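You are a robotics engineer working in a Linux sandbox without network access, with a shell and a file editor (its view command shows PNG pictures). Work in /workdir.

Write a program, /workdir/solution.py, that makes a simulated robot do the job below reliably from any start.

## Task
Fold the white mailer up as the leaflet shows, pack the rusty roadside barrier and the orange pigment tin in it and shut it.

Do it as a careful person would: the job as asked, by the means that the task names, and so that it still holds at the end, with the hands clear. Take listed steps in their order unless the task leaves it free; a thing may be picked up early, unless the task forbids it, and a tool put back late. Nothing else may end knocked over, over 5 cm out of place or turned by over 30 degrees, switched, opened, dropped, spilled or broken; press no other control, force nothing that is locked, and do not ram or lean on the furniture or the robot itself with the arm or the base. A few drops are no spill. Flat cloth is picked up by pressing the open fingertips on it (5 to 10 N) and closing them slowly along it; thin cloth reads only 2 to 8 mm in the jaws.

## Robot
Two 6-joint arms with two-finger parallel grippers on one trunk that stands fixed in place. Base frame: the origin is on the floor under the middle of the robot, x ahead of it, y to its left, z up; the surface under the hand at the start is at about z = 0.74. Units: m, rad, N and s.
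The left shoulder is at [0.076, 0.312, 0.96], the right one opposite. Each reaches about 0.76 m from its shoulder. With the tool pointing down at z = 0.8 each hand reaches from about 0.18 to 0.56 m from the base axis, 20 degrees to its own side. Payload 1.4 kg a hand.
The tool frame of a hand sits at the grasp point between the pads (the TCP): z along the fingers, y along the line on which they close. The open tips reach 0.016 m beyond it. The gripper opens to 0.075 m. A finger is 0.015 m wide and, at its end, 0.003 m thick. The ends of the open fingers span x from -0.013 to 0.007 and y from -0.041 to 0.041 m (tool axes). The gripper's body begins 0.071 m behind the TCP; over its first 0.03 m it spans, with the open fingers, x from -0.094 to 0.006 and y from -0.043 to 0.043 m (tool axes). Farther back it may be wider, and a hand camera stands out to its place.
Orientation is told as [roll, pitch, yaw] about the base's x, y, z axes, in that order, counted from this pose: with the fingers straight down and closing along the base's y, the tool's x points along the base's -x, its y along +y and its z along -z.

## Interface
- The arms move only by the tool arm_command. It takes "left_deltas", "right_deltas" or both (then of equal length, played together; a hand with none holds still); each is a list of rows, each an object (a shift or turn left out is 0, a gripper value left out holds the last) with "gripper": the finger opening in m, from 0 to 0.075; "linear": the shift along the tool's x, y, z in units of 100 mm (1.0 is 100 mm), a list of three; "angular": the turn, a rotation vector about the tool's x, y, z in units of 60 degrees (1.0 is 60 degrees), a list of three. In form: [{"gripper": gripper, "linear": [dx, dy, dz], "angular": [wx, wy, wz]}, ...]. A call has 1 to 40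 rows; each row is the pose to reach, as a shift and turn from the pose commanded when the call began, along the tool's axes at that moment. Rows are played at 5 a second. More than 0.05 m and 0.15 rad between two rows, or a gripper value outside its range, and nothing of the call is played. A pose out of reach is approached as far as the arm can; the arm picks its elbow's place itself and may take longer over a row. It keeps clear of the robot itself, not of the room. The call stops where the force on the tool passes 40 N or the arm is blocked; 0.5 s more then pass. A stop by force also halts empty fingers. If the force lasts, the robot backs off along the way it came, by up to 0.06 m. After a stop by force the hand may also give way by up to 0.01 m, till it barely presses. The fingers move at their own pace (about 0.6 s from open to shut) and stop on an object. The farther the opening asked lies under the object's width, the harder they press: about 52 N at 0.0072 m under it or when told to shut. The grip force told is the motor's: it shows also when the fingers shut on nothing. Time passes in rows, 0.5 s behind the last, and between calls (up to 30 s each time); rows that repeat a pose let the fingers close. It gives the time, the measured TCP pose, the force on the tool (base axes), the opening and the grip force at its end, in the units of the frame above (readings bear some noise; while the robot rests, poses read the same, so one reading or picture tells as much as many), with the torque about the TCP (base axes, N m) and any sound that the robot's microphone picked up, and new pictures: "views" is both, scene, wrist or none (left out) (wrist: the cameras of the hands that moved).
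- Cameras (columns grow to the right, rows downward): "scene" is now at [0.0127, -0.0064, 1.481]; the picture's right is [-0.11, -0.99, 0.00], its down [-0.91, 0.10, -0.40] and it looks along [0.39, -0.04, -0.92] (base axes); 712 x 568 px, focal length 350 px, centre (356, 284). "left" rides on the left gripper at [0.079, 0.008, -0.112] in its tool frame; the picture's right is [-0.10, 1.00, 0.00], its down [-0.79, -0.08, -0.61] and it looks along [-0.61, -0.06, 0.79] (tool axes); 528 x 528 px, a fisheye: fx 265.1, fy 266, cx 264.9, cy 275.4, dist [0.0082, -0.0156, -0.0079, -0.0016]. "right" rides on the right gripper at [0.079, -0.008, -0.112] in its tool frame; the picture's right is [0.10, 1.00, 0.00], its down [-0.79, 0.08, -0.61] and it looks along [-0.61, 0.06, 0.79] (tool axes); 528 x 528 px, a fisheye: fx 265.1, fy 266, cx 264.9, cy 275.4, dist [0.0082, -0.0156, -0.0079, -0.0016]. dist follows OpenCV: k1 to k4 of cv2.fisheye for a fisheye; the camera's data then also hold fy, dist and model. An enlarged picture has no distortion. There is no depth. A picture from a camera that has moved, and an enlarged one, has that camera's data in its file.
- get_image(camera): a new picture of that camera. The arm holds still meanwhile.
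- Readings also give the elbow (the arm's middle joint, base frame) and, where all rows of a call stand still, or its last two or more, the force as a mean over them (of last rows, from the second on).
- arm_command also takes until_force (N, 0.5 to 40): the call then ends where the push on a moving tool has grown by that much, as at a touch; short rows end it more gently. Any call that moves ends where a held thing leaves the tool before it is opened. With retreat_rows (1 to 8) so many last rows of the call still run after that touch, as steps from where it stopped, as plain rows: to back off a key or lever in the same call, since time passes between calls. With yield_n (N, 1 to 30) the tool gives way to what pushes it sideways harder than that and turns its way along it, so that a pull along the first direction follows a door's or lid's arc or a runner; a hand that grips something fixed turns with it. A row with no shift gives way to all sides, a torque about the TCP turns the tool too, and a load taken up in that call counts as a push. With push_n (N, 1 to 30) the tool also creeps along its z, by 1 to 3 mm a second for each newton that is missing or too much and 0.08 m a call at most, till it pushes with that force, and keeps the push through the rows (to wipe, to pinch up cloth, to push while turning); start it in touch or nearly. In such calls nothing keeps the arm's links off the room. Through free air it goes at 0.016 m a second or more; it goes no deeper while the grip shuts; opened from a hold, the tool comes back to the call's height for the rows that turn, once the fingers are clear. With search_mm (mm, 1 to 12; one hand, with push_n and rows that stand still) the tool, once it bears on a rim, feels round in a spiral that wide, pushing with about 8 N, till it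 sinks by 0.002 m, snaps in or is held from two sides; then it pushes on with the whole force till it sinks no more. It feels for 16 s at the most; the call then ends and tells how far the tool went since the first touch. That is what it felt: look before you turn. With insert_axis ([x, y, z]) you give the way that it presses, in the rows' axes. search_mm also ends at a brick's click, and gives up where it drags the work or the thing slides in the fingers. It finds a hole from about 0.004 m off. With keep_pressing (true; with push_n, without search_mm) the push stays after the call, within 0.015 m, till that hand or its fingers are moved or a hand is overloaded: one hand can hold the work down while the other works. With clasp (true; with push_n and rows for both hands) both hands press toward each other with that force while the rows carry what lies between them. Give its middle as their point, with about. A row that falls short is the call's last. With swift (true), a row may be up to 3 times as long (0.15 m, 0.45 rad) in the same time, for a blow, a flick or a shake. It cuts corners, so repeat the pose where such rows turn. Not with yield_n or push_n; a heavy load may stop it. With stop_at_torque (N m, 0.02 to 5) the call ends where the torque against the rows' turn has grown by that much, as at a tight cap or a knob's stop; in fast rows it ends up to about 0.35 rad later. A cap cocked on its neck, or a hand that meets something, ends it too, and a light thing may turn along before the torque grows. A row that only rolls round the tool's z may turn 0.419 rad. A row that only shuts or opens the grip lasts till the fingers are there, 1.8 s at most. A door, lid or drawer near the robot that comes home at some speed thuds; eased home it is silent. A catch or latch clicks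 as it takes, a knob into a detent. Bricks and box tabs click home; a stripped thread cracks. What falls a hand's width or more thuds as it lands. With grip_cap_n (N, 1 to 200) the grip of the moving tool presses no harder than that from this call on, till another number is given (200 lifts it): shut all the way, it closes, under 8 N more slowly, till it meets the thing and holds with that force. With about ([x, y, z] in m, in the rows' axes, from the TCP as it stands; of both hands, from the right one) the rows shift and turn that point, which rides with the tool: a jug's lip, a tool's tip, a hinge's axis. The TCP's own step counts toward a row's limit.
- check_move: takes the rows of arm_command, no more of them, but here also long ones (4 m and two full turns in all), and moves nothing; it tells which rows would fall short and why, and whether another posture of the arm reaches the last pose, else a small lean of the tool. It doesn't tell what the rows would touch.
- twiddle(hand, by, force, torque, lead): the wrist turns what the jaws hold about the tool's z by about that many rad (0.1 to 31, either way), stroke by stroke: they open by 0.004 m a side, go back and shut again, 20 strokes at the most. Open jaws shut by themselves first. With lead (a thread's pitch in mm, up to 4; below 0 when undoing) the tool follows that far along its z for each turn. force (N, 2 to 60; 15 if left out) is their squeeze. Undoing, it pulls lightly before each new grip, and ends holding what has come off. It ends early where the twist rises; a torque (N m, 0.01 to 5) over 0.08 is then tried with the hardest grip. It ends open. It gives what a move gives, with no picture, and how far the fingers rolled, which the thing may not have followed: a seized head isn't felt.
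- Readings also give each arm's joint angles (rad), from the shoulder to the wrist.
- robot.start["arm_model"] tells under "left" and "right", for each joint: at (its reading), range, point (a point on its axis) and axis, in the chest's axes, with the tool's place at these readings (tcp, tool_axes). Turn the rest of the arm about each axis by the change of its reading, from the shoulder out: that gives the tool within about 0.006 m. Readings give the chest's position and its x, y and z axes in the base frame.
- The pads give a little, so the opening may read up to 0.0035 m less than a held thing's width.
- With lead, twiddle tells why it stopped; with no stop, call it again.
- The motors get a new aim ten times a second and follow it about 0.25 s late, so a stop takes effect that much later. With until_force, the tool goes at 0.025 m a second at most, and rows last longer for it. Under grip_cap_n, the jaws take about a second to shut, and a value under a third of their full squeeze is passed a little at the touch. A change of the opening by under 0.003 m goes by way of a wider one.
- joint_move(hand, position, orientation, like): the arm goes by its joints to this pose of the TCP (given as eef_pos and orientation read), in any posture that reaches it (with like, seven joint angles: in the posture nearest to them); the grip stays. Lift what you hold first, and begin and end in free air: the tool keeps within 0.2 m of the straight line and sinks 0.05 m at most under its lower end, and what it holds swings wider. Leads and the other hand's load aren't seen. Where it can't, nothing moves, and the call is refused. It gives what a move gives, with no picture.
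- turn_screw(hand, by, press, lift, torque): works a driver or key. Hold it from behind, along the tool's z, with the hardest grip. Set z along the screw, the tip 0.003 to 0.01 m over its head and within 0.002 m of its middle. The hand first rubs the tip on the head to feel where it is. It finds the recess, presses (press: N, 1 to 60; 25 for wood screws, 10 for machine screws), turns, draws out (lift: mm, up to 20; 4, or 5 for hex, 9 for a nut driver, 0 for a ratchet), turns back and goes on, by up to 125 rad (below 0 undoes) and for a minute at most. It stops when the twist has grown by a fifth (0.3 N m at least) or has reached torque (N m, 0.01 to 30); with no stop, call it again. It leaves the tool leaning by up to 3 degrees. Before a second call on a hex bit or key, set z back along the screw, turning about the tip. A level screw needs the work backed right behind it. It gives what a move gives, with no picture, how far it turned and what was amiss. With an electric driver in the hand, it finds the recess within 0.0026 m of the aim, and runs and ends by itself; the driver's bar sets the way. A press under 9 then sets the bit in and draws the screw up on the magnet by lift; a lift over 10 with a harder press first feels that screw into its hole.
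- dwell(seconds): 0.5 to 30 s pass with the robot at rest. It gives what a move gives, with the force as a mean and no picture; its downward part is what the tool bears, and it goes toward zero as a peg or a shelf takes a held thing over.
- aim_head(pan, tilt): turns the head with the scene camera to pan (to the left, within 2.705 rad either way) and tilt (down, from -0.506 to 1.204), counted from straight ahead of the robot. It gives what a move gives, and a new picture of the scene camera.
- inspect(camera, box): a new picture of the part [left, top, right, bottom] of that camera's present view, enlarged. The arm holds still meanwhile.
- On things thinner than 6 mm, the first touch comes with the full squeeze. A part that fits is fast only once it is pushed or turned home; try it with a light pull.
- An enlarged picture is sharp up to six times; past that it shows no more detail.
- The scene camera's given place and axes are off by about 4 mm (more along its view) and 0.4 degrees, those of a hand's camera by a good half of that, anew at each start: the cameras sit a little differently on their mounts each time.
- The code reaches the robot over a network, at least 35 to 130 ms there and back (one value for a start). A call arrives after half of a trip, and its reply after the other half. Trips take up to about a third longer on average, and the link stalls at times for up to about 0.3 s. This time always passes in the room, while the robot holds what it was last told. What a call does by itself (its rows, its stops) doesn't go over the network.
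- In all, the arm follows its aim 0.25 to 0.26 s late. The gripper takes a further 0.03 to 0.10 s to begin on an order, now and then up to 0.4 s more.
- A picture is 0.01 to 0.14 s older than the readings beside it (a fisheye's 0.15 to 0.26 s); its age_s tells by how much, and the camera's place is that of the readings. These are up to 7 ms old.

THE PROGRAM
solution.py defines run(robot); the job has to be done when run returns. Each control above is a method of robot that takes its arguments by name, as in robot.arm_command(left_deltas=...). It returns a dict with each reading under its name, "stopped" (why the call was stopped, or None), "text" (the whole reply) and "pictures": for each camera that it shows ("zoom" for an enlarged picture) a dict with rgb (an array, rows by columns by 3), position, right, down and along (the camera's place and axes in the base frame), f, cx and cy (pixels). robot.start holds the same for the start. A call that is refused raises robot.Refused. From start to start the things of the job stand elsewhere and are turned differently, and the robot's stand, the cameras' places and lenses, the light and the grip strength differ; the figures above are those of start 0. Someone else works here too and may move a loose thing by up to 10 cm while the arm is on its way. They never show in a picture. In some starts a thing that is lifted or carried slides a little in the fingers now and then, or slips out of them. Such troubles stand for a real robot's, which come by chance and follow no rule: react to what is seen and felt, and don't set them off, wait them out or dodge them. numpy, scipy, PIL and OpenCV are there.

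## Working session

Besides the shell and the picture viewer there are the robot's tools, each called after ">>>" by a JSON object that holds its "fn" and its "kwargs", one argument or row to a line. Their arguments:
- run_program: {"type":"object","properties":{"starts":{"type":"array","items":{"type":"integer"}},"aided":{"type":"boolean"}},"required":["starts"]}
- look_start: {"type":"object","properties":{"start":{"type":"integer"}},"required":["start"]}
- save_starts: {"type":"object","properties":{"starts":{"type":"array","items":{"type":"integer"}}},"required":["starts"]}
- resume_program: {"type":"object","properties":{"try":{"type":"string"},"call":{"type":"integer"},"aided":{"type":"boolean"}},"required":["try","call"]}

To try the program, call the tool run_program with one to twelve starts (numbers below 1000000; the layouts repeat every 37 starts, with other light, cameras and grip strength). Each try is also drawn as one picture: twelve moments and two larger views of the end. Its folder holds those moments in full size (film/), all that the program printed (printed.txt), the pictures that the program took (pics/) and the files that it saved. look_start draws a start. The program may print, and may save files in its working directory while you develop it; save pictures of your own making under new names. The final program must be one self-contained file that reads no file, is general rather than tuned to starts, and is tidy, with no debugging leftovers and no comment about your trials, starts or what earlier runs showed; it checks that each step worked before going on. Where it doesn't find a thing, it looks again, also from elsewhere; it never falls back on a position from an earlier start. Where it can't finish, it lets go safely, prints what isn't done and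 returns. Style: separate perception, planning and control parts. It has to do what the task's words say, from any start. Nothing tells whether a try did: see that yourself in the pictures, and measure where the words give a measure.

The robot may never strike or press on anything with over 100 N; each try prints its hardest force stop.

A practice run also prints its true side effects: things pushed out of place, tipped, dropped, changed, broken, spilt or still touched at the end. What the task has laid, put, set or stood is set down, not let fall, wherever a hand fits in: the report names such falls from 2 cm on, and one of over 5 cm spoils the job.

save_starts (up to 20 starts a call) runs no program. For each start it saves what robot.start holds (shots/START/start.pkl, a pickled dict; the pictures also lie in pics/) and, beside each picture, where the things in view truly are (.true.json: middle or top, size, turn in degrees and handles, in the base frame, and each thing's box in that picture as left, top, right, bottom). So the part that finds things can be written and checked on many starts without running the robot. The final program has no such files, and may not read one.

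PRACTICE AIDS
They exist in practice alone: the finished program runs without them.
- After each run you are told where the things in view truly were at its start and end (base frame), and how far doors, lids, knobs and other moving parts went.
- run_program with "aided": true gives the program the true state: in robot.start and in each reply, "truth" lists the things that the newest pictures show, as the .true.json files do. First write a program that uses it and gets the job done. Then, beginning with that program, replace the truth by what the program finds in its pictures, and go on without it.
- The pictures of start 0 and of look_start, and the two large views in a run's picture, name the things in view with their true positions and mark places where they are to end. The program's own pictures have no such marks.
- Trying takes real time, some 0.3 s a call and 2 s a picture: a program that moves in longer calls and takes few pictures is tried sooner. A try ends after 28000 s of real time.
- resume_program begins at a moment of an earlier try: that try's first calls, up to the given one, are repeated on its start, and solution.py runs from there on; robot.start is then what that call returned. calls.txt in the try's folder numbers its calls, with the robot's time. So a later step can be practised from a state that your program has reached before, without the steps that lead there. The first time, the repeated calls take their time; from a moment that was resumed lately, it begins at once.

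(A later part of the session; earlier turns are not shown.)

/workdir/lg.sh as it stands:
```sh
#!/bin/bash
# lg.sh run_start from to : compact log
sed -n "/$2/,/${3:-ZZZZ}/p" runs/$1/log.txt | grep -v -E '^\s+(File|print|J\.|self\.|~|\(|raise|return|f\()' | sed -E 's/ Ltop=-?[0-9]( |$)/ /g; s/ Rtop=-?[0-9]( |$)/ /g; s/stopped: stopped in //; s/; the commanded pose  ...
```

```bash
cd /workdir; W=170 ./lg.sh 067_start1 '>> shut' | head -50; W=170 ./lg.sh 067_start12 '>> shut' | head -70
```

```text
>> shut
plan(2) the flap R 3.0 along=-26 out=28 pitch=-48 flip=0
[558] look 323/366 front=87 back=87 Lfe=90 Lbe=90 Lwall=90 Ltop=90 Linner=90 Lwing=91 Rfe=90 Rbe=90 Rwall=90 Rtop=90 Rinner=90 Rwing=90 @396,8,-97 | true:  393,8,-97
[560] gripped R tip[-27, 79, 216] err[-1, -2, 2] w=2.1 F[0, 1, 1] | Rwing=91 @393,8,-97
[561] led R tip[-27, 51, 203] err[-1, -2, 1] w=2.1 F[0, -1, 0] | flap=60 @394,10,-97
[564] look 224/328 front=87 back=87 flap=51 Lfe=90 Lbe=90 Lwall=90 Ltop=90 Linner=90 Lwing=90 Rfe=90 Rbe=90 Rwall=90 Rtop=90 Rinner=90 Rwing=89 @396,9,-97 | true:  394,10
plan(19) the front L 0.0 along=8 out=24 pitch=-1 flip=1
[568] look 97/155 front=86 back=87 lid=-6 flap=51 Lfe=90 Lbe=90 Lwall=90 Ltop=90 Linner=90 Lwing=88 Rfe=90 Rbe=90 Rwall=90 Rtop=90 Rinner=90 Rwing=87 @396,8,-96 | true: l
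[570] gripped L tip[7, -65, 26] err[-1, -2, 1] w=2.1 F[-2, -1, 2] | flap=50 @394,10,-97 z2 tilt2
[571] led L tip[-19, -83, 26] err[0, -1, 1] w=2.1 F[5, 4, -1] |  @380,33,-102 z2 tilt1
[574] look 104/151 front=87 back=87 lid=-7 flap=51 Lfe=90 Lbe=90 Lwall=90 Ltop=90 Linner=90 Lwing=87 Rfe=90 Rbe=90 Rwall=90 Rtop=90 Rinner=90 Rwing=85 @381,31,-102 | true
plan(2) the back wall R 1.1 along=4 lean=53 away=13 flip=0
[578] look 268/359 front=87 back=87 lid=-4 flap=50 Lfe=90 Lbe=90 Lwall=90 Ltop=90 Linner=90 Lwing=91 Rfe=90 Rbe=90 Rwall=90 Rtop=90 Rinner=90 Rwing=91 @379,34,-102 | true
[579] pinned R tip[-3, 108, 36] err[0, 0, 2] w=74.7 F[-3, 7, -2] |  @377,33,-103
plan(1) the flap L 0.3 along=-1 tilt=23 lean=13 flip=0
[582] look 357/419 front=87 back=87 flap=49 Lfe=90 Lbe=90 Lwall=90 Ltop=90 Linner=90 Lwing=91 Rfe=90 Rbe=90 Rwall=89 Rtop=90 Rinner=90 Rwing=91 @380,33,-103 | true:  377,
[584] steer L tip[5, 68, 228] err[1, 1, 2] w=59.8 F[3, 10, 4] | lid=4 flap=52 @377,33,-103
[585] steer L tip[6, 47, 201] err[1, 0, -1] w=59.8 F[-1, -3, 2] | lid=12 flap=74 @377,33,-103
[586] steer L tip[5, 49, 184] err[1, 2, 4] w=59.8 F[-2, -10, 1] | flap=97 @377,33,-103
[587] steer L tip[6, 31, 174] err[1, -1, 3] w=43.7 F[2, 7, 7] | lid=17 flap=106 @377,33,-103
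[588] steer L tip[5, 21, 160] err[0, 2, 2] w=43.9 F[0, 3, 5] | lid=20 flap=115 @377,33,-103
[589] steer L tip[5, 17, 149] err[1, 13, 4] w=44.2 F[1, 4, 6] | lid=23 flap=124 @377,33,-103
[590] steer L tip[6, 2, 137] err[1, 10, 4] w=44.4 F[1, 4, 5] | lid=34 @377,33,-103
[591] steer L tip[5, -15, 122] err[0, 4, 2] w=44.4 F[1, 4, 2] | lid=49 flap=120 @377,34,-103
[592] steer L tip[6, -24, 107] err[1, 2, 2] w=44.4 F[-1, 4, 0] | lid=60 @377,34,-103
[593] steer L tip[5, -33, 87] err[0, -1, -2] w=44.4 F[2, 3, 1] | lid=74 flap=115 @378,33,-103
[597] look 107/203 front=87 back=87 lid=90 flap=90 Lfe=90 Lbe=90 Lwall=90 Ltop=90 Linner=90 Lwing=91 Rfe=90 Rbe=90 Rwall=90 Rtop=90 Rinner=90 Rwing=91 @383,34,-101 | true
[597] look 206/270 front=87 back=87 lid=44 flap=71 Lfe=90 Lbe=90 Lwall=90 Ltop=90 Linner=90 Lwing=92 Rfe=90 Rbe=90 Rwall=90 Rtop=90 Rinner=90 Rwing=92 @383,33,-101 | true
plan(32) the flap R 1744.3 along=-55 out=28 pitch=-39 flip=1
!! STUCK no hand can get at the flap
!! ASTRAY File "solution.py", line 2045, in set_out
[607] look 96/129 front=87 back=87 lid=86 flap=90 Lfe=90 Lbe=90 Lwall=90 Ltop=90 Linner=90 Lwing=92 Rfe=90 Rbe=90 Rwall=90 Rtop=90 Rinner=90 Rwing=92 @381,33,-102 | true:
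[608] look 81/98 front=86 back=87 lid=84 flap=90 Lfe=90 Lbe=90 Lwall=90 Ltop=90 Linner=90 Lwing=92 Rfe=90 Rbe=90 Rwall=90 Rtop=90 Rinner=90 Rwing=92 @380,33,79 | true:  3
[609] look 135/194 front=87 back=87 lid=44 flap=57 Lfe=90 Lbe=90 Lwall=90 Ltop=90 Linner=90 Lwing=92 Rfe=90 Rbe=90 Rwall=90 Rtop=90 Rinner=90 Rwing=92 @381,33,-101 | true
plan(8) the front L 151.1 along=75 out=35 pitch=-23 flip=-1
!! STUCK no hand can get at the front
!! ASTRAY File "solution.py", line 2045, in set_out
[611] look 80/99 front=86 back=87 lid=84 flap=90 Lfe=90 Lbe=90 Lwall=90 Ltop=90 Linner=90 Lwing=92 Rfe=90 Rbe=90 Rwall=90 Rtop=90 Rinner=90 Rwing=92 @380,34,79 | true:  3
[612] look 133/188 front=87 back=87 lid=44 flap=57 Lfe=90 Lbe=90 Lwall=90 Ltop=90 Linner=90 Lwing=92 Rfe=90 Rbe=90 Rwall=90 Rtop=90 Rinner=90 Rwing=92 @381,33,-101 | true
plan(8) the front L 147.8 along=75 out=35 pitch=-32 flip=-0
!! STUCK no hand can get at the front
!! ASTRAY File "solution.py", line 2045, in set_out
[614] look 80/99 front=86 back=87 lid=84 flap=90 Lfe=90 Lbe=90 Lwall=90 Ltop=90 Linner=90 Lwing=92 Rfe=90 Rbe=90 Rwall=90 Rtop=90 Rinner=90 Rwing=92 @381,34,79 | true:  3
[615] look 135/192 front=87 back=87 lid=44 flap=57 Lfe=90 Lbe=90 Lwall=90 Ltop=90 Linner=90 Lwing=92 Rfe=90 Rbe=90 Rwall=90 Rtop=90 Rinner=90 Rwing=93 @381,33,-102 | true
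plan(8) the front L 147.8 along=75 out=35 pitch=-32 flip=-1
!! STUCK no hand can get at the front
!! ASTRAY File "solution.py", line 2045, in set_out
[617] look 80/98 front=86 back=87 lid=84 flap=90 Lfe=90 Lbe=90 Lwall=90 Ltop=90 Linner=90 Lwing=92 Rfe=90 Rbe=90 Rwall=90 Rtop=90 Rinner=90 Rwing=92 @381,34,79 | true:  3
[618] look 139/190 front=87 back=87 lid=44 flap=57 Lfe=90 Lbe=90 Lwall=90 Ltop=90 Linner=90 Lwing=92 Rfe=90 Rbe=90 Rwall=90 Rtop=90 Rinner=90 Rwing=93 @381,33,-101 | true
plan(8) the front R 158.5 along=-20 out=35 pitch=17 flip=1
>> shut
plan(2) the flap R 3.4 along=-35 out=28 pitch=-44 flip=1
[585] look 344/377 front=86 back=87 Lfe=90 Lbe=90 Lwall=90 Ltop=90 Linner=90 Lwing=90 Rfe=90 Rbe=90 Rwall=90 Rtop=90 Rinner=90 Rwing=90 @372,28,-92 | true:  363,26,-92
[587] gripped R tip[-35, 79, 213] err[1, -1, -1] w=2.1 F[2, -2, 0] | flap=-2 Rwing=91 @362,27,-93
[588] led R tip[-35, 51, 203] err[0, -2, 0] w=2.1 F[2, 0, 0] | flap=58 @361,29,-92
[591] look 243/333 front=87 back=87 flap=49 Lfe=90 Lbe=90 Lwall=90 Ltop=90 Linner=90 Lwing=90 Rfe=90 Rbe=90 Rwall=90 Rtop=90 Rinner=90 Rwing=90 @368,29,-92 | true:  361,2
plan(2) the back wall R 1.1 along=0 lean=51 away=10 flip=1
[594] look 262/339 front=87 back=87 flap=50 Lfe=90 Lbe=90 Lwall=90 Ltop=90 Linner=90 Lwing=90 Rfe=90 Rbe=90 Rwall=89 Rtop=90 Rinner=90 Rwing=90 @368,30,-92 | true:  361,2
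[595] pinned R tip[-4, 110, 37] err[1, 1, 1] w=74.6 F[-2, 9, -1] | flap=49 @355,29,-94
plan(1) the flap L 0.2 along=-1 tilt=24 lean=10 flip=1
[598] look 352/411 front=87 back=87 flap=49 Lfe=90 Lbe=90 Lwall=90 Ltop=90 Linner=90 Lwing=90 Rfe=90 Rbe=90 Rwall=90 Rtop=90 Rinner=90 Rwing=90 @366,30,-93 | true:  355,2
[600] steer L tip[8, 66, 229] err[3, 0, 5] w=59.8 F[5, 8, 4] | lid=3 @355,29,-94
[601] steer L tip[7, 45, 201] err[2, -1, 1] w=59.8 F[-4, -4, 0] | lid=10 flap=76 @355,29,-94
[602] steer L tip[5, 47, 181] err[0, 2, 2] w=60.0 F[-2, -3, 3] | flap=100 @355,29,-94
[603] steer L tip[8, 32, 172] err[3, 1, 2] w=43.9 F[1, 1, 3] | lid=13 flap=108 @355,29,-94
[604] steer L tip[7, 19, 160] err[2, 2, 3] w=43.9 F[3, 6, 4] | lid=22 flap=113 @355,29,-94
[605] steer L tip[7, 15, 153] err[2, 11, 8] w=44.2 F[3, 6, 6] | flap=119 @355,29,-94
[606] steer L tip[6, 0, 139] err[1, 7, 6] w=44.4 F[3, 3, 5] | lid=35 @355,29,-94
[607] steer L tip[6, -17, 122] err[1, 2, 3] w=44.4 F[3, 3, 4] | lid=50 flap=117 @355,29,-94
[608] steer L tip[5, -28, 103] err[0, -1, -2] w=44.4 F[2, 1, 4] | lid=64 flap=113 @356,30,-94
[609] steer L tip[3, -31, 87] err[-2, 1, -2] w=44.4 F[2, 0, 3] | lid=74 @359,32,-94
[613] look 155/196 front=87 back=87 lid=83 flap=90 Lfe=90 Lbe=90 Lwall=90 Ltop=90 Linner=90 Lwing=90 Rfe=90 Rbe=90 Rwall=90 Rtop=90 Rinner=90 Rwing=90 @368,32,-93 | true:
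[613] look 155/293 front=87 back=87 lid=54 flap=49 Lfe=90 Lbe=90 Lwall=90 Ltop=90 Linner=90 Lwing=90 Rfe=90 Rbe=90 Rwall=89 Rtop=90 Rinner=90 Rwing=88 @368,32,-93 | true:
plan(1) the lid L 0.0 x=-0 out=94 lean_x=0 lean_y=1 roll=-165
[617] look 204/226 front=87 back=87 lid=82 flap=90 Lfe=90 Lbe=90 Lwall=90 Ltop=90 Linner=90 Lwing=90 Rfe=90 Rbe=90 Rwall=90 Rtop=90 Rinner=90 Rwing=90 @368,32,-93 | true:
[619] close L tip[2, -31, 72] err[2, -2, 1] w=0.0 F[0, 0, 3] | lid=93 flap=86 @359,31,-93
[623] look 216/257 front=87 back=87 lid=78 flap=88 Lfe=90 Lbe=90 Lwall=89 Ltop=90 Linner=90 Lwing=90 Rfe=90 Rbe=90 Rwall=90 Rtop=90 Rinner=90 Rwing=86 @367,31,-93 | true:
== shut call 623 t=1399 real=3132 cpu=164
>> end
[625] look 112/116 front=87 back=87 lid=78 flap=88 Lfe=90 Lbe=90 Lwall=90 Ltop=90 Linner=90 Lwing=90 Rfe=90 Rbe=90 Rwall=90 Rtop=90 Rinner=90 Rwing=86 @367,31,-93 | true:
== end call 625 t=1405 real=3140 cpu=164
```

```bash
cd /workdir; cat dev/eyes.py dev/vision.py
```

```text
ON_TABLE = np.array([0.006, 0.006, 0.0, 0.0, 0.0, 0.04])
LOOSE = np.array([0.015, 0.015, 0.0, 0.0, 0.0, 0.08])
CUT_AT_START = np.zeros(len(PANELS))
CLOSE = (10, 8, 5, 3, 3)


def merit(fit):
    return fit[1].sum() - 0.45 * fit[2].sum()


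def camera_pose(kin, q, errors, seat):
    """Where a hand camera is at these read angles.

    The errors are the joints' offsets, the mount's shift and turn, and the shift of the whole arm.
    """
    p, R = kin.forward(q + errors[:6] + kin.sag(q))[:2]
    R_seat = R @ cv2.Rodrigues(errors[9:12])[0]
    return p + errors[12:] - kin.displaced + R @ errors[6:9] + R_seat @ seat[0], R_seat @ seat[1]


class Eyes:
    """Takes pictures and places their cameras by what is known of their errors."""

    def __init__(self, robot, hands):
        self.robot, self.hands = robot, hands
        self.seats, self.errors, self.head, self.head_error = {}, {}, None, np.zeros(6)
        for hand in HANDS:
            view, (p, R) = View(robot.start["pictures"][hand]), hands[hand].pose
            self.seats[hand], self.errors[hand] = ((view.position - p) @ R, R.T @ view.R), np.zeros(15)

    def mask_arms(self, view):
        mask = np.zeros(view.blocked.shape, np.uint8)
        for arm in self.hands.arms.values():
            balls = arm_balls(arm.kin, arm.angles(), arm.width)
            sight = balls - view.position
            shown = (unit(sight) @ view.R[:, 2] > 0.15) & (np.linalg.norm(sight, axis=1) > RADII + 0.045)
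            centres = view.project(balls)
            sizes = view.focal[0] * (RADII + 0.002) / np.maximum(sight @ view.R[:, 2], 0.02)
            if view.dist is not None:
                sizes = view.focal[0] * (RADII + 0.002) / np.linalg.norm(sight, axis=1)
            for centre, size in zip(centres[shown], sizes[shown]):
                cv2.circle(mask, np.round(centre).astype(int).tolist(), int(size), 1, -1)
        dark = cv2.blur(view.rgb.max(2), (5, 5)) < 0.28 * np.percentile(view.rgb.max(2), 90)
        view.blocked = cv2.dilate(mask | dark, np.ones((3, 3))) > 0
        return view

    def raw(self, hand):
        """A picture of a hand's camera as given, and the arm's read angles that go with it."""
        view, kin = View(self.robot.get_image(camera=hand)["pictures"][hand]), self.hands[hand].kin
        view.position, R = view.position + kin.displaced, view.R @ self.seats[hand][1].T
        return view, kin.inverse(view.position - R @ self.seats[hand][0], R)[0]

    def placed(self, hand, view, q):
        arm = self.hands[hand]
        view.position, view.R = camera_pose(arm.kin, q - arm.kin.FLEX * arm.torque, self.errors[hand], self.seats[hand])
        view.hub = view.position - view.R @ self.seats[hand][1].T @ self.seats[hand][0]
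        view.spread = np.array([0.0015, 0.0015, 0.0015, 0.006, 0.006, 0.006])
        return self.mask_arms(view)

    def wrist(self, hand):
        return self.placed(hand, *self.raw(hand))

    def corrected(self, picture):
        view = View(picture)
        view.nudge(self.head_error)
        view.spread = np.array([0.0015, 0.0015, 0.0015, 0.0015, 0.0015, 0.002])
        return self.mask_arms(view)

    def scene(self, pan=None, tilt=None):
        reply = self.robot.get_image(camera="scene") if pan is None else self.robot.aim_head(pan=pan, tilt=tilt)
        self.head = self.corrected(reply["pictures"]["scene"])
        return self.head

    def close_up(self, points, margin=15):
        """The part of the scene camera's view round these points, enlarged."""
        pixels = self.head.project(points)
        size = np.array(self.head.rgb.shape[1::-1])
        half = min(((np.ptp(pixels, axis=0) + 2 * margin) / size).max(), 1.0) * size / 2
        centre = np.clip((pixels.min(0) + pixels.max(0)) / 2, half, size - half)
        box = np.round(np.r_[centre - half, centre + half]).astype(int).tolist()
        return self.corrected(self.robot.inspect(camera="scene", box=box)["pictures"]["zoom"])

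    def learn_mount(self, hand, view, q):
        arm = self.hands[hand]
        error = mount_error(view, *arm.kin.forward(q)[:2], arm.width * MM)
        if error is not None:
            self.errors[hand][6:9] = error
        return error

    def sight(self, hand, view, q, mailer):
        """The read angles and where a hand camera truly is, or None if it doesn't show the mailer well."""
        self.placed(hand, view, q).spread = np.array([0.012, 0.012, 0.01, 0.06, 0.06, 0.06])
        _, agreed, expected = fit_mailer(mailer, [view], np.zeros(6), CUT_AT_START, reaches=(36, 30, 20, 12, 8, 5, 3, 3))
        return (q, view.position, view.R) if agreed.sum() > max(90, 0.6 * expected.sum()) else None

    def calibrate(self, hand, sights, mount):
        """Finds the errors of an arm and its camera that explain these sights."""
        arm, seat = self.hands[hand], self.seats[hand]
        prior, to_tcp = np.r_[np.zeros(6), mount, np.zeros(6)], -seat[1].T @ seat[0]
        spread = np.r_[[0.015] * 3, [0.08] * 3, 0.0006, 0.0006, 0.002, [0.005] * 3, 0.018, 0.009, 0.006]

        def misses(errors):
            rows = [(errors - prior) / spread]
            for q, position, R in sights:
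                p_model, R_model = camera_pose(arm.kin, q, errors, seat)
                rows += [(p_model - position + (R_model - R) @ to_tcp) / 0.0012, rotvec(R_model @ R.T) / 0.006]
            return np.concatenate(rows)
        errors = self.errors[hand] = least_squares(misses, prior, loss="soft_l1", x_scale=0.01).x
        arm.correct(errors[:6].copy(), errors[12:].copy())

    def calibrate_head(self, mailer):
        view = self.close_up(rim_of(mailer))
        position, R = view.position, view.R
        view.spread = np.array([0.004, 0.004, 0.006, 0.007, 0.007, 0.007])
        _, agreed, expected = fit_mailer(mailer, [view], np.zeros(6), CUT_AT_START)
        if agreed.sum() > 0.5 * expected.sum():
            turn = view.R @ R.T @ cv2.Rodrigues(self.head_error[3:])[0]
            self.head_error = np.r_[self.head_error[:3] + view.position - position, rotvec(turn)]

    def track(self, mailer, views, unsure, pose_spread=ON_TABLE):
        """The mailer as these views show it, and for each panel how many points of its edges agree and should show.

        unsure gives for some creases the angles between which they are searched; a side that fits badly is searched anew.
        """
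        locked, cameras = mailer.locked(), [(v.position, v.R, v.hub) for v in views]
        shown = np.array([name not in locked or name.split()[-1] not in ("ear", "inner") for name in INDEX])
        angle_spread = np.where(mailer.angles != 0, 0.06, 0.01)
        angle_spread[[INDEX[name] for name in (*locked, "left top", "right top")]] = 0.012

        def fit(state, spans, *options):
            for view, camera in zip(views, cameras):
                view.position, view.R, view.hub = camera
            angle_spread[[INDEX[name] for name in spans]] = 0.06
            return fit_mailer(state, views, pose_spread, angle_spread, *options)
        unsure = {name: span for name, span in unsure.items() if name not in locked}
        loose = CARRIED_BY[:, [INDEX[name] for name in unsure]].any(1)
        rough = fit_mailer(mailer.folded(locked), views, pose_spread, angle_spread / 2, shown & ~loose)[0]
        best = fit(search_creases(rough, views, unsure), unsure, shown, CLOSE)
        for wall, inner in ((side + " wall", side + " inner") for side in HANDS):
            mailer, agreed, expected = best
            side = CARRIED_BY[:, INDEX[wall]]
            if wall not in locked and mailer[wall] > 10 and agreed[side].sum() < 0.7 * expected[side].sum() - 8:
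                spans = {wall: (0, 66), inner: (25, 95)}
                best = max(best, fit(search_creases(mailer, views, spans), spans, shown, CLOSE), key=merit)
        return best


class View:
    """One picture with its camera."""

    def __init__(self, picture):
        self.rgb = np.asarray(picture["rgb"])
        self.position = np.array(picture["position"], float)
        u, _, vt = np.linalg.svd(np.column_stack([picture[k] for k in ("right", "down", "along")]))
        self.R = u @ vt
        self.focal = np.array([picture["f"], picture.get("fy", picture["f"])])
        self.centre = np.array([picture["cx"], picture["cy"]])
        self.dist = picture["dist"] if picture.get("model") == "fisheye" else None
        smooth = cv2.GaussianBlur(self.rgb.astype(np.float32), (0, 0), 0.7) + 12
        self.tones = np.dstack([smooth[..., 2], np.log(smooth[..., 2] / smooth[..., 0])])
        self.blocked = np.zeros(self.rgb.shape[:2], bool)
        self.spread = np.r_[[0.004] * 3, [0.007] * 3]
        self.hub = self.position.copy()

    def bend(self, angle):
        return angle * (1 + sum(k * angle ** (2 * i + 2) for i, k in enumerate(self.dist)))

    def project(self, points):
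        c = (points - self.position) @ self.R
        if self.dist is None:
            return self.centre + self.focal * c[..., :2] / np.maximum(c[..., 2:], 1e-4)
        r = np.maximum(np.linalg.norm(c[..., :2], axis=-1, keepdims=True), 1e-9)
        return self.centre + self.focal * c[..., :2] / r * self.bend(np.minimum(np.arctan2(r, c[..., 2:]), 1.45))

    def rays(self, pixels):
        d = (np.asarray(pixels, float) - self.centre) / self.focal
        if self.dist is not None:
            r = np.maximum(np.linalg.norm(d, axis=-1, keepdims=True), 1e-9)
            table = np.linspace(0, 1.3, 200)
            d = d / r * np.tan(np.interp(r, self.bend(table), table))
        return np.concatenate([d, np.ones_like(d[..., :1])], -1) @ self.R.T

    def on_plane(self, pixels, z):
        d = self.rays(pixels)
        return self.position + d * (z - self.position[2]) / d[..., 2:]

    def sample(self, image, pixels):
        pixels = pixels.astype(np.float32)
        return cv2.remap(image, pixels[..., 0], pixels[..., 1], cv2.INTER_LINEAR, borderMode=cv2.BORDER_REPLICATE)

    def sees(self, pixels):
        i = np.round(pixels).astype(int)
        ok = ((i >= 2) & (i < np.array(self.rgb.shape[1::-1]) - 2)).all(-1)
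        ok[ok] = ~self.blocked[i[ok][:, 1], i[ok][:, 0]]
        return ok

    def nudge(self, step):
        turn = cv2.Rodrigues(step[3:])[0]
        self.position = self.hub + step[:3] + turn @ (self.position - self.hub)
        self.hub = self.hub + step[:3]
        self.R = turn @ self.R


def edge_samples():
    """Points along all cut edges and folds: their panel, place, direction, way out of the card, and if it is cut."""
    rows = []
    for i, p in enumerate(PANELS):
        for cut in p.cuts:
            for a, b in zip(cut[:-1], cut[1:]):
                length = np.linalg.norm(b - a)
                if length < 0.005:
                    continue
                along = (b - a) / length
                out = np.array([along[1], -along[0]])
                if p.holds(((a + b) / 2 + out * 0.0015)[None])[0]:
                    out = -out
                count = int(round(length / 0.004))
                rows += [(i, *(a + (b - a) * (k + 0.5) / count), 0, *along, 0, *out, 0, 1) for k in range(count)]
        if p.parent:
            half = np.ptp(p.outline @ p.axis[:2]) / 2
            for owner, out in ((i, -p.outward), (INDEX[p.parent], p.outward)):
                rows += [(owner, *(p.pivot + p.axis * d + out * CARD / 2), *p.axis, *out, 0)
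                         for d in np.arange(0.006 - half, half - 0.005, 0.006)]
    rows = np.array(rows)
    return rows[:, 0].astype(int), rows[:, 1:4], rows[:, 4:7], rows[:, 7:10], rows[:, 10] > 0


EDGES = edge_samples()


def card_along(frames, eye, points, skip):
    """Whether a panel lies in front of each point, and whether one lies behind it."""
    before, behind = np.zeros((2, len(points)), bool)
    distance = np.linalg.norm(points - eye, axis=1)
    for i, (p, (R, t)) in enumerate(zip(PANELS, frames)):
        e, d = (eye - t) @ R, (points - eye) @ R / distance[:, None]
        slope = np.where(np.abs(d[:, 2]) < 1e-6, 1e-6, d[:, 2])
        for face in (-CARD / 2, CARD / 2):
            reach = (face - e[2]) / slope
            hit = (reach > 0) & (skip != i) & p.holds(e[:2] + d[:, :2] * np.clip(reach, 0, 3)[:, None])
            before |= hit & (reach < distance - 0.001)
            behind |= hit & (reach >= distance - 0.001)
    return before, behind


def outline_in(view, frames, counted=None):
    """The rims of the white faces that this view shows against something darker."""
    panel, place, along, out, cut = EDGES if counted is None else (v[counted[EDGES[0]]] for v in EDGES)
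    R, t = (np.array(v)[panel] for v in zip(*frames))
    place, along, out = (np.einsum("nij,nj->ni", R, v) for v in (place, along, out))
    place = place + t
    sight = view.position - place
    sight /= np.linalg.norm(sight, axis=1, keepdims=True)
    facing = np.sum(R[:, :, 2] * sight, 1)
    place = place + R[:, :, 2] * np.sign(facing)[:, None] * CARD / 2
    pixel = view.project(place)
    tangent = view.project(place + along * 0.001) - pixel
    normal = tangent[:, ::-1] * [1, -1] / np.maximum(np.linalg.norm(tangent, axis=1, keepdims=True), 1e-9)
    face_width = np.sum((view.project(place + out * 0.001) - pixel) * normal, 1)
    cut_width = np.sum((view.project(place - R[:, :, 2] * np.sign(facing)[:, None] * CARD) - pixel) * normal, 1)
    edge_on = cut & (np.abs(facing) <= 0.1) & (np.sum(sight * out, 1) > 0.3) & (np.abs(cut_width) > 1.5)
    sense = np.sign(np.where(edge_on, cut_width, face_width))
    normal, cut_width = normal * sense[:, None], cut_width * sense
    before, behind = card_along(frames, view.position, place + out * 0.002, panel)
    hidden = card_along(frames, view.position, place - out * 0.002, panel)[0]
    ok = view.sees(pixel) & ~before & ~hidden & (~behind | (cut & (cut_width > 1.0))) & ((np.abs(facing) > 0.1) | edge_on)
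    ok &= (sight @ view.R[:, 2] < -0.3) & (np.linalg.norm(tangent, axis=1) > 0.15)
    return panel[ok], place[ok], pixel[ok], normal[ok]


def find_edges(view, pixel, normal, reach):
    """How far along each normal the picture steps from white to darker or browner, and whether it does."""
    steps = np.arange(-reach - 2, reach + 2.1, 1.0)
    line = pixel[:, None] + normal[:, None] * steps[:, None]
    bright, neutral = np.moveaxis(view.sample(view.tones, line), -1, 0)
    drop = np.maximum((bright[:, :-2] - bright[:, 2:]) / bright.max(1, keepdims=True),
                      0.7 * (neutral[:, :-2] - neutral[:, 2:]))
    drop[~view.sees(line[:, 1:-1] + 2 * normal[:, None]) | ~view.sees(line[:, 1:-1] - 2 * normal[:, None])] = 0
    peak = (drop[:, 1:-1] >= drop[:, :-2]) & (drop[:, 1:-1] >= drop[:, 2:])
    score = np.where(peak, np.minimum(drop[:, 1:-1], 0.22), 0) * np.exp(-0.5 * (steps[2:-2] / reach) ** 2)
    best = score.argmax(1) + 1
    a, b, c = (drop[np.arange(len(best)), best + k] for k in (-1, 0, 1))
    offset = steps[best + 1] + np.clip(0.5 * (a - c) / np.minimum(a - 2 * b + c, -1e-6), -0.5, 0.5)
    return offset, b > 0.08


def agreement(mailer, views, counted):
    """By how many points the edges found where the counted panels should show outweigh those missed."""
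    total = 0.0
    for view in views:
        panel, _, pixel, normal = outline_in(view, mailer.frames, counted)
        if len(panel):
            offset, found = find_edges(view, pixel, normal, 4)
            total += np.sum(found * np.exp(-0.5 * (offset / 2.5) ** 2) - 0.3)
    return total


def fit_mailer(mailer, views, pose_spread, angle_spread, counted=None, reaches=(30, 20, 12, 8, 5, 3, 3)):
    """Moves the mailer, its creases and the cameras, each within its spread, till the outlines agree.

    Gives the mailer, and for each panel how many points of its edges agree and how many should show.
    """
    count = 6 + len(PANELS)
    spread = np.concatenate([pose_spread, angle_spread] + [v.spread for v in views]) + 1e-7
    moved = np.zeros(len(spread))
    for reach in reaches:
        hinges = np.array([R @ p.pivot + t for p, (R, t) in zip(PANELS, mailer.frames)])
        axes = np.array([R @ p.axis for p, (R, t) in zip(PANELS, mailer.frames)])
        rows, offsets, owners, expected = [], [], [], np.zeros(len(PANELS))
        for k, view in enumerate(views):
            panel, place, pixel, normal = outline_in(view, mailer.frames, counted)
            if not len(panel):
                continue
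            expected += np.bincount(panel, minlength=len(PANELS))
            offset, found = find_edges(view, pixel, normal, reach)
            panel, place, pixel, normal, offset = (v[found] for v in (panel, place, pixel, normal, offset))
            pull = np.stack([np.sum((view.project(place + d * 1e-4) - pixel) * normal, 1) for d in np.eye(3)], 1) * 1e4
            J = np.zeros((len(panel), len(spread)))
            J[:, :6] = np.hstack([pull, np.cross(place - mailer.origin, pull)])
            J[:, 6:count] = np.sum(np.cross(axes, place[:, None] - hinges) * pull[:, None], 2) * CARRIED_BY[panel]
            J[:, count + 6 * k:count + 6 * k + 6] = -np.hstack([pull, np.cross(place - view.hub, pull)])
            rows.append(J * spread)
            offsets.append(offset)
            owners.append(panel)
        if not rows:
            return mailer, expected, expected
        J, offset, panel = np.vstack(rows), np.concatenate(offsets), np.concatenate(owners)
        step = np.zeros(len(spread))
        noise = 1.0 + reach / 3
        for scale in reach * np.array([1.0, 0.5, 0.3, 0.2, 0.2]):
            weight = 1 / (1 + ((offset - J @ step) / scale) ** 2) / noise ** 2
            step = np.linalg.solve(J.T @ (J * weight[:, None]) + np.eye(len(spread)), J.T @ (weight * offset) - moved)
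        moved += step
        miss = np.abs(offset - J @ step)
        step = step * spread
        mailer = Mailer(mailer.origin + step[:3], cv2.Rodrigues(step[3:6])[0] @ mailer.R, mailer.angles + step[6:count])
        for k, view in enumerate(views):
            view.nudge(step[count + 6 * k:count + 6 * k + 6])
    return mailer, np.bincount(panel[miss < 1.5], minlength=len(PANELS)), expected


def find_fingertip(view, guess):
    """The pixel of a dark fingertip's end before a bright ground."""
    fine = 6
    grid = np.stack(np.meshgrid(np.arange(-20, 20, 1 / fine), np.arange(-16, 24, 1 / fine)), -1)
    patch = view.sample(view.rgb[..., 0].astype(np.float32), guess + grid)
    level = (np.percentile(patch, 3) + np.median(patch[:10 * fine])) / 2
    labels = cv2.connectedComponents((patch < level).astype(np.uint8))[1]
    if not labels[-1].any():
        return None
    rows, columns = np.nonzero(labels == np.bincount(labels[-1][labels[-1] > 0]).argmax())
    end = rows < rows.min() + 4 * fine
    if rows.min() == 0 or not 10 < end.sum() / fine ** 2 < 36:
        return None
    return guess + [columns[end].mean() / fine - 20, rows.min() / fine - 16]


def mount_error(view, p, R, opening):
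    """How far a hand camera sits from its given place, in tool axes, by where it sees the fingertips."""
    tips = p + np.array([[0.0056, s * (opening / 2 + 0.00185), 0.016] for s in (-1, 1)]) @ R.T
    guess = view.project(tips)
    seen = [find_fingertip(view, g) for g in guess]
    if any(s is None for s in seen):
        return None
    shift = np.zeros(3)
    for _ in range(3):
        now = view.project(tips - R @ shift)
        J = np.stack([(view.project(tips - R @ (shift + d * 1e-4)) - now).ravel() for d in np.eye(3)], 1) * 1e4
        miss = (np.array(seen) - now).ravel()
        shift += np.linalg.lstsq(J, miss, rcond=None)[0]
    return shift - [0, 0, 0.0025] if np.abs(miss).max() < 1.2 and np.linalg.norm(shift) < 0.015 else None


def search_creases(mailer, views, spans):
    """The mailer with each of these creases at the angle within its span at which the views agree best."""
    names, beam = sorted(spans, key=INDEX.get), [(0.0, mailer)]
    for i, name in enumerate(names):
        carried, later = CARRIED_BY[:, INDEX[name]], CARRIED_BY[:, [INDEX[each] for each in names[i + 1:]]].any(1)
        angles, peaks = np.arange(spans[name][0], spans[name][1] + 1, 1.5), []
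        for score, state in beam:
            scores = [score + agreement(state.folded({name: a}), views, carried & ~later) - abs(a - mailer[name]) / 15 for a in angles]
            peaks += [(scores[k], state.folded({name: angles[k]})) for k in range(len(angles)) if scores[k] == max(scores[max(k - 2, 0):k + 3])]
        beam = sorted(peaks, key=lambda peak: -peak[0])[:4 if (carried & later).any() else 1]
    return beam[0][1]
```

```bash
cd /workdir; cat dev/work.py dev/skills.py
```

```text
HEAD_TURNS = (0.0, 1.15), (0.3, 1.1), (-0.3, 1.1), (0.0, 1.2)


class Stuck(Exception):
    """A step can't be done."""


class Astray(Exception):
    """Things aren't as a stroke took them to be."""


def other(hand):
    return HANDS[1 - HANDS.index(hand)]


class Workplace:
    """What the robot knows of the table, and its ways to look and to get about."""

    def __init__(self, robot):
        self.hands, self.room = Hands(robot), Room()
        self.eyes, self.planner = Eyes(robot, self.hands), Planner(self.room, {hand: self.hands[hand].kin for hand in HANDS})
        self.mailer = self.wood = self.holding = None
        self.unsure, self.calibrated = {}, False

    def obstacle(self, hand):
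        """The other arm as it stands."""
        arm = self.hands[other(hand)]
        return arm_balls(arm.kin, arm.angles(), arm.width), RADII

    def go(self, hand, q, opening, load=None):
        arm = self.hands[hand]
        way = self.planner.route(hand, arm.target, q, max(opening, arm.width), self.mailer, self.obstacle(hand), load)
        if way is None:
            raise Stuck(f"the {hand} hand finds no free way")
        if not self.hands.travel(hand, way, opening):
            raise Astray

    def go_to(self, hand, step, load=None):
        self.hands[hand].shift = np.zeros(3)
        self.go(hand, self.hands[hand].goal(step)[0], step.opening, load)

    def park(self, hand):
        kin = self.hands[hand].kin
        q = kin.inverse(np.array([0.17, 0.55 * kin.side, 1.0]), rot(UP, 0.9 * kin.side) @ DOWN)[0]
        if np.abs(q - self.hands[hand].target).max() > 0.2:
            self.go(hand, q, OPEN)

    def survey(self):
        """Finds the table, the blank, the leaflet and the goods with the arms out of the way."""
        for hand in HANDS:
            self.park(hand)
        for pan, tilt in HEAD_TURNS:
            view = self.eyes.scene(pan, tilt)
            top = Overhead(view, (0.1, -0.6), (0.95, 0.75), 0.005)
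            self.wood = wood_colour(top)
            found = [] if self.wood is None else find_mailer(view, self.wood, Mailer([0.4, 0.15, TABLE], np.eye(3)))
            if found:
                self.mailer = found[0]
                break
        else:
            raise Stuck("the flat mailer isn't to be seen")
        room = self.room
        table = room.near, room.far, room.right, room.left = find_table(top, self.wood)
        room.far = max(room.far, room.near + 0.55)
        leaflet = find_leaflet(top, self.wood, table, covered_by(self.mailer, view, top, 0.02))
        room.blocks["next table"] = Block((0.6, room.right - 0.33, TABLE), (0.8, 0.6, 0.18))
        room.blocks["leaflet"] = leaflet or leaflet_at(room.near + 0.33, room.right + 0.48, 0.0, 0.5)

    def spot(self, name, view, near, within):
        """One of the goods as a view shows it near this block, or None."""
        inside = self.mailer.encloses(near.centre)
        ground = TABLE + CARD * inside, self.mailer.encloses if inside else self.room.bears
        rough = find_good(name, view, near.centre[:2], within, 0.002, *ground)
        return rough and find_good(name, view, rough.centre[:2], 0.006, 0.001, *ground, rough.yaw + np.radians(np.arange(-3, 4)))

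    def find_goods(self, names):
        """Looks for these goods all over the table, with the hands out of the way."""
        room = self.room
        middle, within = np.array([room.near + 0.18, (room.right + room.left) / 2]), np.array([0.2, 0.46])
        for name in names:
            for pan, tilt in HEAD_TURNS:
                view, found = self.eyes.scene(pan, tilt), None
                if name in room.blocks:
                    found = self.spot(name, self.eyes.close_up(room.blocks[name].rim(), 50), room.blocks[name], 0.03)
                rough = None if found else find_good(name, view, middle, within, 0.0025, TABLE, room.bears)
                found = found or (rough and self.spot(name, self.eyes.close_up(rough.rim(), 50), rough, 0.03))
                if found:
                    room.blocks[name] = found
                    break
            else:
                raise Stuck(f"the {name} isn't to be seen")

    def blank_in_scene(self):
        """The flat blank as the scene camera alone places it, or None if it isn't where it was."""
        view = self.eyes.close_up(rim_of(self.mailer), 25)
        view.spread = np.array([0.001, 0.001, 0.006, 0.002, 0.002, 0.001])
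        blank, agreed, expected = fit_mailer(self.mailer, [view], LOOSE, CUT_AT_START)
        return blank if agreed.sum() > 0.6 * expected.sum() else None

    def sight_blank(self, hand):
        """Looks at the flat blank from several sides, and learns the hand's errors from its outline."""
        sights, mounts = [], []
        for q in self.planner.lookouts(hand, self.mailer, 6):
            self.go(hand, q, OPEN)
            view, read = self.eyes.raw(hand)
            mounts += [error for error in [self.eyes.learn_mount(hand, view, read)] if error is not None]
            sights += filter(None, [self.eyes.sight(hand, view, read, self.mailer)])
            self.eyes.calibrate(hand, sights, np.median(mounts or [np.zeros(3)], 0))
        self.park(hand)
        return len(sights) > 2

    def calibrate(self):
        """Learns the errors of both arms and all cameras; the blank has to lie still meanwhile."""
        for _ in range(4):
            blank = self.blank_in_scene()
            if blank is not None:
                self.mailer = blank
                after = all(map(self.sight_blank, HANDS)) and self.blank_in_scene()
                if after and np.abs(rim_of(after) - rim_of(blank)).max() < 0.005:
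                    self.eyes.calibrate_head(blank)
                    self.calibrated = True
                    return self.find_goods(GOODS)
            for hand in HANDS:
                self.eyes.calibrate(hand, [], np.zeros(3))
            self.survey()
        raise Stuck("the flat mailer doesn't lie still")

    def look(self, *hands, unsure=None, guesses=None):
        """Brings the mailer's state up to date, and the places of the hands that look.

        unsure gives the angles between which some creases may be; guesses are other states, each with such angles.
        """
        views = [self.eyes.wrist(hand) for hand in hands]
        hubs = [view.hub for view in views]
        views.append(self.eyes.close_up(rim_of(self.mailer)))
        self.unsure.update(unsure or {})
        tried = []
        for guess, spans in guesses or [(self.mailer, self.unsure)]:
            seen = [copy.copy(view) for view in views]
            fit = self.eyes.track(guess, seen, spans)
            tried.append((merit(fit), fit[0], seen, guess, spans))
        score, mailer, views, self.mailer, self.unsure = max(tried, key=lambda attempt: attempt[0])
        if score < 0:
            raise Astray
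        self.mailer, self.unsure = mailer, {}
        for hand, view, hub in zip(hands, views, hubs):
            self.hands[hand].shift = view.hub - hub

    def withdraw(self, hand, wider=14):
        """Opens a hand that is near the mailer a little, and draws it back and up."""
        arm = self.hands[hand]
        p, R = arm.kin.forward(arm.angles())[:2]
        if p[2] < TABLE + 0.11 or self.room.gaps(arm_balls(arm.kin, arm.angles(), arm.width), self.mailer).min() < 3:
            way = [Step(p + shift, R, (0, 0, 0), min(arm.width + wider, OPEN), None)
                   for shift in (0 * UP, -0.03 * R[:, 2], -0.05 * R[:, 2] + 0.05 * UP)]
            arm.shift = np.zeros(3)
            self.hands.insist(hand, [step for step in way if arm.kin.inverse(step.p, R)[1] > 0] or way[:1], grip_cap_n=200)

    def let_go(self):
        """Ends the hold that one hand has on the mailer; a back wall that only this held up comes down with it."""
        if self.holding:
            hand, steps = self.holding
            self.hands.follow(hand, steps)
            if steps[0].mailer["back"] > steps[-1].mailer["back"] + 10:
                self.mailer = self.mailer.laid(*steps[-1].mailer.pose).folded({"back": steps[-1].mailer["back"]})
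        self.holding = None

    def clear_hands(self):
        working = other(self.holding[0]) if self.holding else HANDS[0]
        self.withdraw(working)
        self.let_go()
        self.withdraw(other(working))
        for hand in sorted(HANDS, key=lambda hand: -self.hands[hand].place()[2]):
            self.park(hand)

    def possible_states(self):
        """What the mailer may be like once no hand holds it: states, each with the angles between which creases may be."""
        m = self.mailer
        if m.locked() and m["lid"] > 25:
            return [(m.lid_at(8, 90), {"lid": (65, 98)}), (m.lid_at(45, 58), {"lid": (5, 75), "flap": (40, 85)})]
        loose = {name: (sprung_back(m[name]) - 12, m[name] + 20) for name in list(INDEX)[1:] if m[name] > 10}
        return [(m, {name: span for name in INDEX if (span := self.unsure.get(name, loose.get(name)))})]

    def find_again(self):
        """Takes the hands away and looks for the mailer all over the table."""
        self.clear_hands()
        for pan, tilt in HEAD_TURNS:
            view, best = self.eyes.scene(pan, tilt), (0.55, None)
            for state, unsure in self.possible_states():
                for guess in find_mailer(view, self.wood, state, 3):
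                    mailer, agreed, expected = self.eyes.track(guess, [self.eyes.close_up(rim_of(guess))], unsure, LOOSE)
                    best = max(best, (agreed.sum() / max(expected.sum(), 50), mailer), key=lambda pair: pair[0])
                    if best[0] > 0.75:
                        break
            if best[1] is not None:
                self.mailer, self.unsure = best[1], {}
                return self.find_goods([name for name in GOODS if name in self.room.blocks])
        raise Stuck("the mailer isn't to be seen")

    def plan(self, *moves, mailer=None, beside=None, rounds=5):
        """The best plan for any of these moves; from a cost of 100 on it can't be done."""
        mailer, best = mailer or self.mailer, None
        for move in moves:
            for hand in move.hands:
                if (self.holding and self.holding[0] == hand) or (best and best.cost < 2):
                    continue
                others = beside or (self.obstacle(hand) if self.holding else None)
                cost, values = self.planner.choose(hand, lambda **v: move.build(mailer, **v), move.ranges, others, rounds)
                if best is None or cost < best.cost:
                    best = Plan(move, hand, cost, values)
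        return best

    def set_out(self, plan):
        """Goes to where a stroke begins."""
        if plan.cost >= 100:
            raise Stuck(f"no hand can get at {plan.move.what}")
        if not self.holding:
            self.park(other(plan.hand))
        self.go_to(plan.hand, steps_of(plan(self.mailer))[0])

    def approach(self, plan):
        """Goes to where a stroke begins and gives it as it fits what the hand sees from there."""
        self.set_out(plan)
        planned = self.mailer
        self.look(plan.hand)
        if np.linalg.norm(self.mailer.at(0, -100) - planned.at(0, -100)) > 0.02:
            raise Astray
        return plan(self.mailer)


class Skills(Workplace):
    """The strokes as the hands play them."""

    def pinch(self, plan, name):
        hand, stroke, rest = plan.hand, self.approach(plan), self.mailer[name]
        self.hands.follow(hand, stroke["hover"])
        self.hands.settle(hand)
        self.hands.follow(hand, stroke["land"])
        stroke = plan(self.mailer, held=self.hands.squeeze(hand, 40, 12))
        tell(self, hand, "shut")
        self.hands.anchor(hand, stroke["tip"][0])
        for step in stroke["tip"]:
            step.opening = 40
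        self.hands.follow(hand, stroke["tip"])
        tell(self, hand, "tipped")
        self.hands.follow(hand, stroke["leave"], grip_cap_n=200)
        self.mailer = stroke["leave"][-1].mailer
        self.look(hand, unsure={name: (rest - 3, self.mailer[name] + 30)})
        if self.mailer[name] < rest + 3:
            raise Astray

    def take(self, plan):
        """Grips a panel and leads it; gives the stroke, or None where the fingers shut on nothing."""
        hand, stroke = plan.hand, self.approach(plan)
        self.hands.follow(hand, stroke["reach"] + stroke["lead"][:1])
        width = self.hands.squeeze(hand, 0)
        tell(self, hand, "gripped")
        if not 1 < width < 4.5:
            raise Astray
        for steps in ([stroke["lead"][i:i + 3] for i in range(1, len(stroke["lead"]), 3)] if EACH else [stroke["lead"][1:]]):
            self.hands.follow(hand, steps)
            tell(self, hand, "led")
        return stroke

    def bend(self, plan, *names):
        """Leads a panel in a grip, lets go and looks at these creases."""
        before, stroke = self.mailer, self.take(plan)
        self.hands.follow(plan.hand, stroke["leave"])
        self.mailer = stroke["leave"][-1].mailer
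        self.look(plan.hand, unsure={name: (min(before[name], self.mailer[name] - 25), self.mailer[name] + 15) for name in names})

    def plan_hold(self, mailer, held, hold_move, *moves):
        """Plans the other hand's hold, which brings the mailer into the held state, so that it leaves room for these moves.

        Gives the whole cost and the plan for the hold.
        """
        tried, beside = [], None
        while len(tried) < 4 and all(cost > 12 for cost, _ in tried):
            state, steps, cost = held, [], 0.0
            for move in moves:
                plan = self.plan(move, mailer=state, beside=beside)
                steps, cost = steps + steps_of(plan(state)), cost + plan.cost
                state = steps[-1].mailer
            hold = self.plan(hold_move(other(plan.hand), [step.mailer for step in steps[4:-3:3]]), mailer=mailer,
                             beside=self.planner.swept(plan.hand, steps))
            tried.append((cost + hold.cost, hold))
            if beside is None and cost >= 100:
                break
            beside = self.planner.swept(hold.hand, hold(mailer)["stay"][:1])
        return min(tried, key=lambda pair: pair[0])

    def pin(self, hold):
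        stroke = self.approach(hold)
        landed = self.hands.follow(hold.hand, stroke["hover"] + stroke["land"])
        tell(self, hold.hand, "pinned")
        self.holding = hold.hand, stroke["leave"]
        if not landed or (stroke["hover"][0].opening > 0 and self.hands[hold.hand].width < 1):
            raise Astray

    def prop(self, hold):
        """Takes this hold; gives what is left of its stroke as it fits the place that the mailer has come to."""
        before, stroke = self.mailer, self.take(hold)
        self.holding, self.mailer = (hold.hand, stroke["lower"]), stroke["lead"][-1].mailer
        self.look(hold.hand)
        place = self.mailer.pose
        stroke = hold(before.laid(*place) if self.room.mailer_gaps(before, place) > 0.006 else before, place=place)
        self.holding = hold.hand, stroke["lower"]
        return stroke

    def flatten(self, plan):
        hand, stroke = plan.hand, self.approach(plan)
        self.hands.follow(hand, stroke["reach"] + stroke["lead"][:1])
        self.hands.squeeze(hand, 0)
        self.hands.follow(hand, stroke["lead"][1:])
        tell(self, hand, "upright")
        for steps in stroke["press"], *[stroke["press"][-2:0:-1] + stroke["press"][2:]] * 2:
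            self.hands.follow(hand, steps)
            tell(self, hand, "pressed")
            self.hands.dwell(2)
        for steps in stroke["ease"][:2], stroke["ease"][2:]:
            self.hands.follow(hand, steps)
        self.hands.follow(hand, stroke["leave"])
        self.mailer = stroke["leave"][-1].mailer

    def seat(self, hand, stroke):
        """Works a roll's tabs into their slots, and tells whether they clicked.

        Squeezing levers the roll's top over the ears, pressing creases it; either sticks while the other lasts.
        """
        hands, clicks = self.hands, self.hands.clicks
        for part in ("down", "close"):
            hands.insist(hand, stroke[part], grip_cap_n=25)
            tell(self, hand, part)
        for attempt in range(6):
            width = hands.squeeze(hand, 5, 8 if attempt % 2 else 25)
            tell(self, hand, "narrow")
            if width < 5.5 or hands[hand].lag() > 0.025:
                break
            heard, steps = hands.clicks > clicks, stroke["seat" if attempt % 2 and width < 12 else "crease"]
            hands.squeeze(hand, steps[0].opening, 25)
            hands.insist(hand, steps)
            tell(self, hand, "pressed")
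            for opening in (5, 13):
                hands.squeeze(hand, opening, 25)
                tell(self, hand, f"o{opening}")
            if heard:
                break
            hands.insist(hand, stroke["ease"])
        return hands.clicks > clicks

    def roll(self, plan, side, prop=None):
        """Rolls a side in and sees whether it stays; a prop brings the back wall upright once the side is up."""
        hand, stroke = plan.hand, self.approach(plan)
        wall, top, inner = (f"{side} {part}" for part in ("wall", "top", "inner"))
        self.hands.follow(hand, stroke["reach"])
        self.hands.insist(hand, stroke["up"], together=True, grip_cap_n=25)
        tell(self, hand, "up")
        if prop:
            self.hands.follow(other(hand), prop["rise"])
            tell(self, other(hand), "risen")
            self.mailer = self.mailer.folded({"back": 89})
        self.hands.insist(hand, stroke["over"], together=True)
        tell(self, hand, "over")
        if self.hands[hand].lag() < 0.02 and self.seat(hand, stroke):
            self.hands.insist(hand, stroke["leave"], grip_cap_n=200)
        else:
            self.withdraw(hand, 22)
        tell(self, hand, "left")
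        ears = {f"{side} {end} ear": 82 for end in ("front", "back")}
        locked = self.mailer.folded({name: 90 for name in (wall, top, inner, *ears)})
        sprung = [(self.mailer.folded({wall: 50, top: bent, inner: 64 + bent / 2, **ears}),
                   {wall: (28, 68), inner: (48, 95)}) for bent in (8, 28)]
        self.look(hand, guesses=[(locked, {"front": (75, 90)}), *sprung])
        if prop and self.mailer.latched(side):
            self.holding = other(hand), prop["leave"]

    def close(self, plan, unsure):
        """Plays a stroke on the lid and looks at these creases."""
        hand, stroke = plan.hand, self.approach(plan)
        self.hands.follow(hand, stroke["reach"])
        for steps in ([[s] for s in stroke["close"]] if EACH else [stroke["close"]]):
            self.hands.follow(hand, steps)
            tell(self, hand, "close")
        snap(self)
        self.hands.follow(hand, stroke["leave"])
        self.mailer = stroke["leave"][-1].mailer
        self.look(hand, unsure=unsure)

    def tuck(self, plan):
        hand, stroke = plan.hand, self.approach(plan)
        self.hands.follow(hand, stroke["reach"])
        reached = self.hands.steer(hand, stroke["close"])
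        self.hands[hand].trim = np.zeros(6)
        if reached == len(stroke["close"]):
            self.hands.follow(hand, stroke["leave"])
        else:
            self.hands.follow(hand, stroke["close"][reached::-1] + stroke["reach"][::-1])
        self.let_go()
        self.mailer = stroke["leave"][-1].mailer
        self.look(hand, guesses=self.possible_states())

    def pick(self, plan, name):
        """Takes one of the goods where the hand's camera shows it; gives how wide it is in the fingers."""
        hand, blocks = plan.hand, self.room.blocks
        self.set_out(plan)
        seen = self.spot(name, self.eyes.wrist(hand), blocks[name], 0.04)
        if seen is None or abs(np.sin(seen.yaw - blocks[name].yaw)) > 0.3:
            raise Astray
        blocks[name] = Block(seen.centre, GOODS[name], blocks[name].yaw + np.arctan(np.tan(seen.yaw - blocks[name].yaw)))
        stroke = plan(self.mailer)
        self.hands.follow(hand, stroke["hover"] + stroke["reach"][:1])
        self.hands.settle(hand)
        self.hands.follow(hand, stroke["reach"][1:])
        width = self.hands.squeeze(hand, 0, 25)
        tell(self, hand, "picked")
        if not 12 < width < GOODS[name][1] / MM + 5:
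            raise Astray
        return width

    def carry(self, plan, name):
        """Sets one of the goods down elsewhere, or back where the way there fails, and looks where it stands."""
        hand, arm, blocks, width = plan.hand, self.hands[plan.hand], self.room.blocks, self.pick(plan, name)
        stroke, (p, R) = plan(self.mailer, width=width), arm.kin.forward(arm.angles())[:2]
        good, arrived = blocks[name], False
        load = (good.rim() - p) @ R
        try:
            if self.hands.follow(hand, stroke["lift"]):
                self.go_to(hand, stroke["set"][0], load)
                if self.mailer.encloses(stroke["set"][-1].p):
                    self.look(hand)
                arrived = True
        finally:
            if not arrived and abs(arm.width - width) < 5:
                self.go_to(hand, stroke["lift"][-1], load)
                self.hands.follow(hand, stroke["back"])
        if not arrived:
            raise Astray
        stroke = plan(self.mailer, width=width)
        self.hands.follow(hand, stroke["set"][:2])
        self.hands.settle(hand)
        self.hands.follow(hand, stroke["set"][2:])
        tell(self, hand, "set")
        p_set, R_set = arm.kin.forward(arm.angles())[:2]
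        left = Block(p_set + R_set @ R.T @ (good.centre - p), GOODS[name])
        self.hands.squeeze(hand, stroke["leave"][0].opening)
        self.hands.follow(hand, stroke["leave"])
        seen = self.spot(name, self.eyes.wrist(hand), left, 0.03) or left
        print("  left at", left.centre, seen.centre, np.degrees(seen.yaw))
        blocks[name] = Block(seen.centre + arm.shift, GOODS[name], seen.yaw)
        if seen is left:
            raise Astray
```

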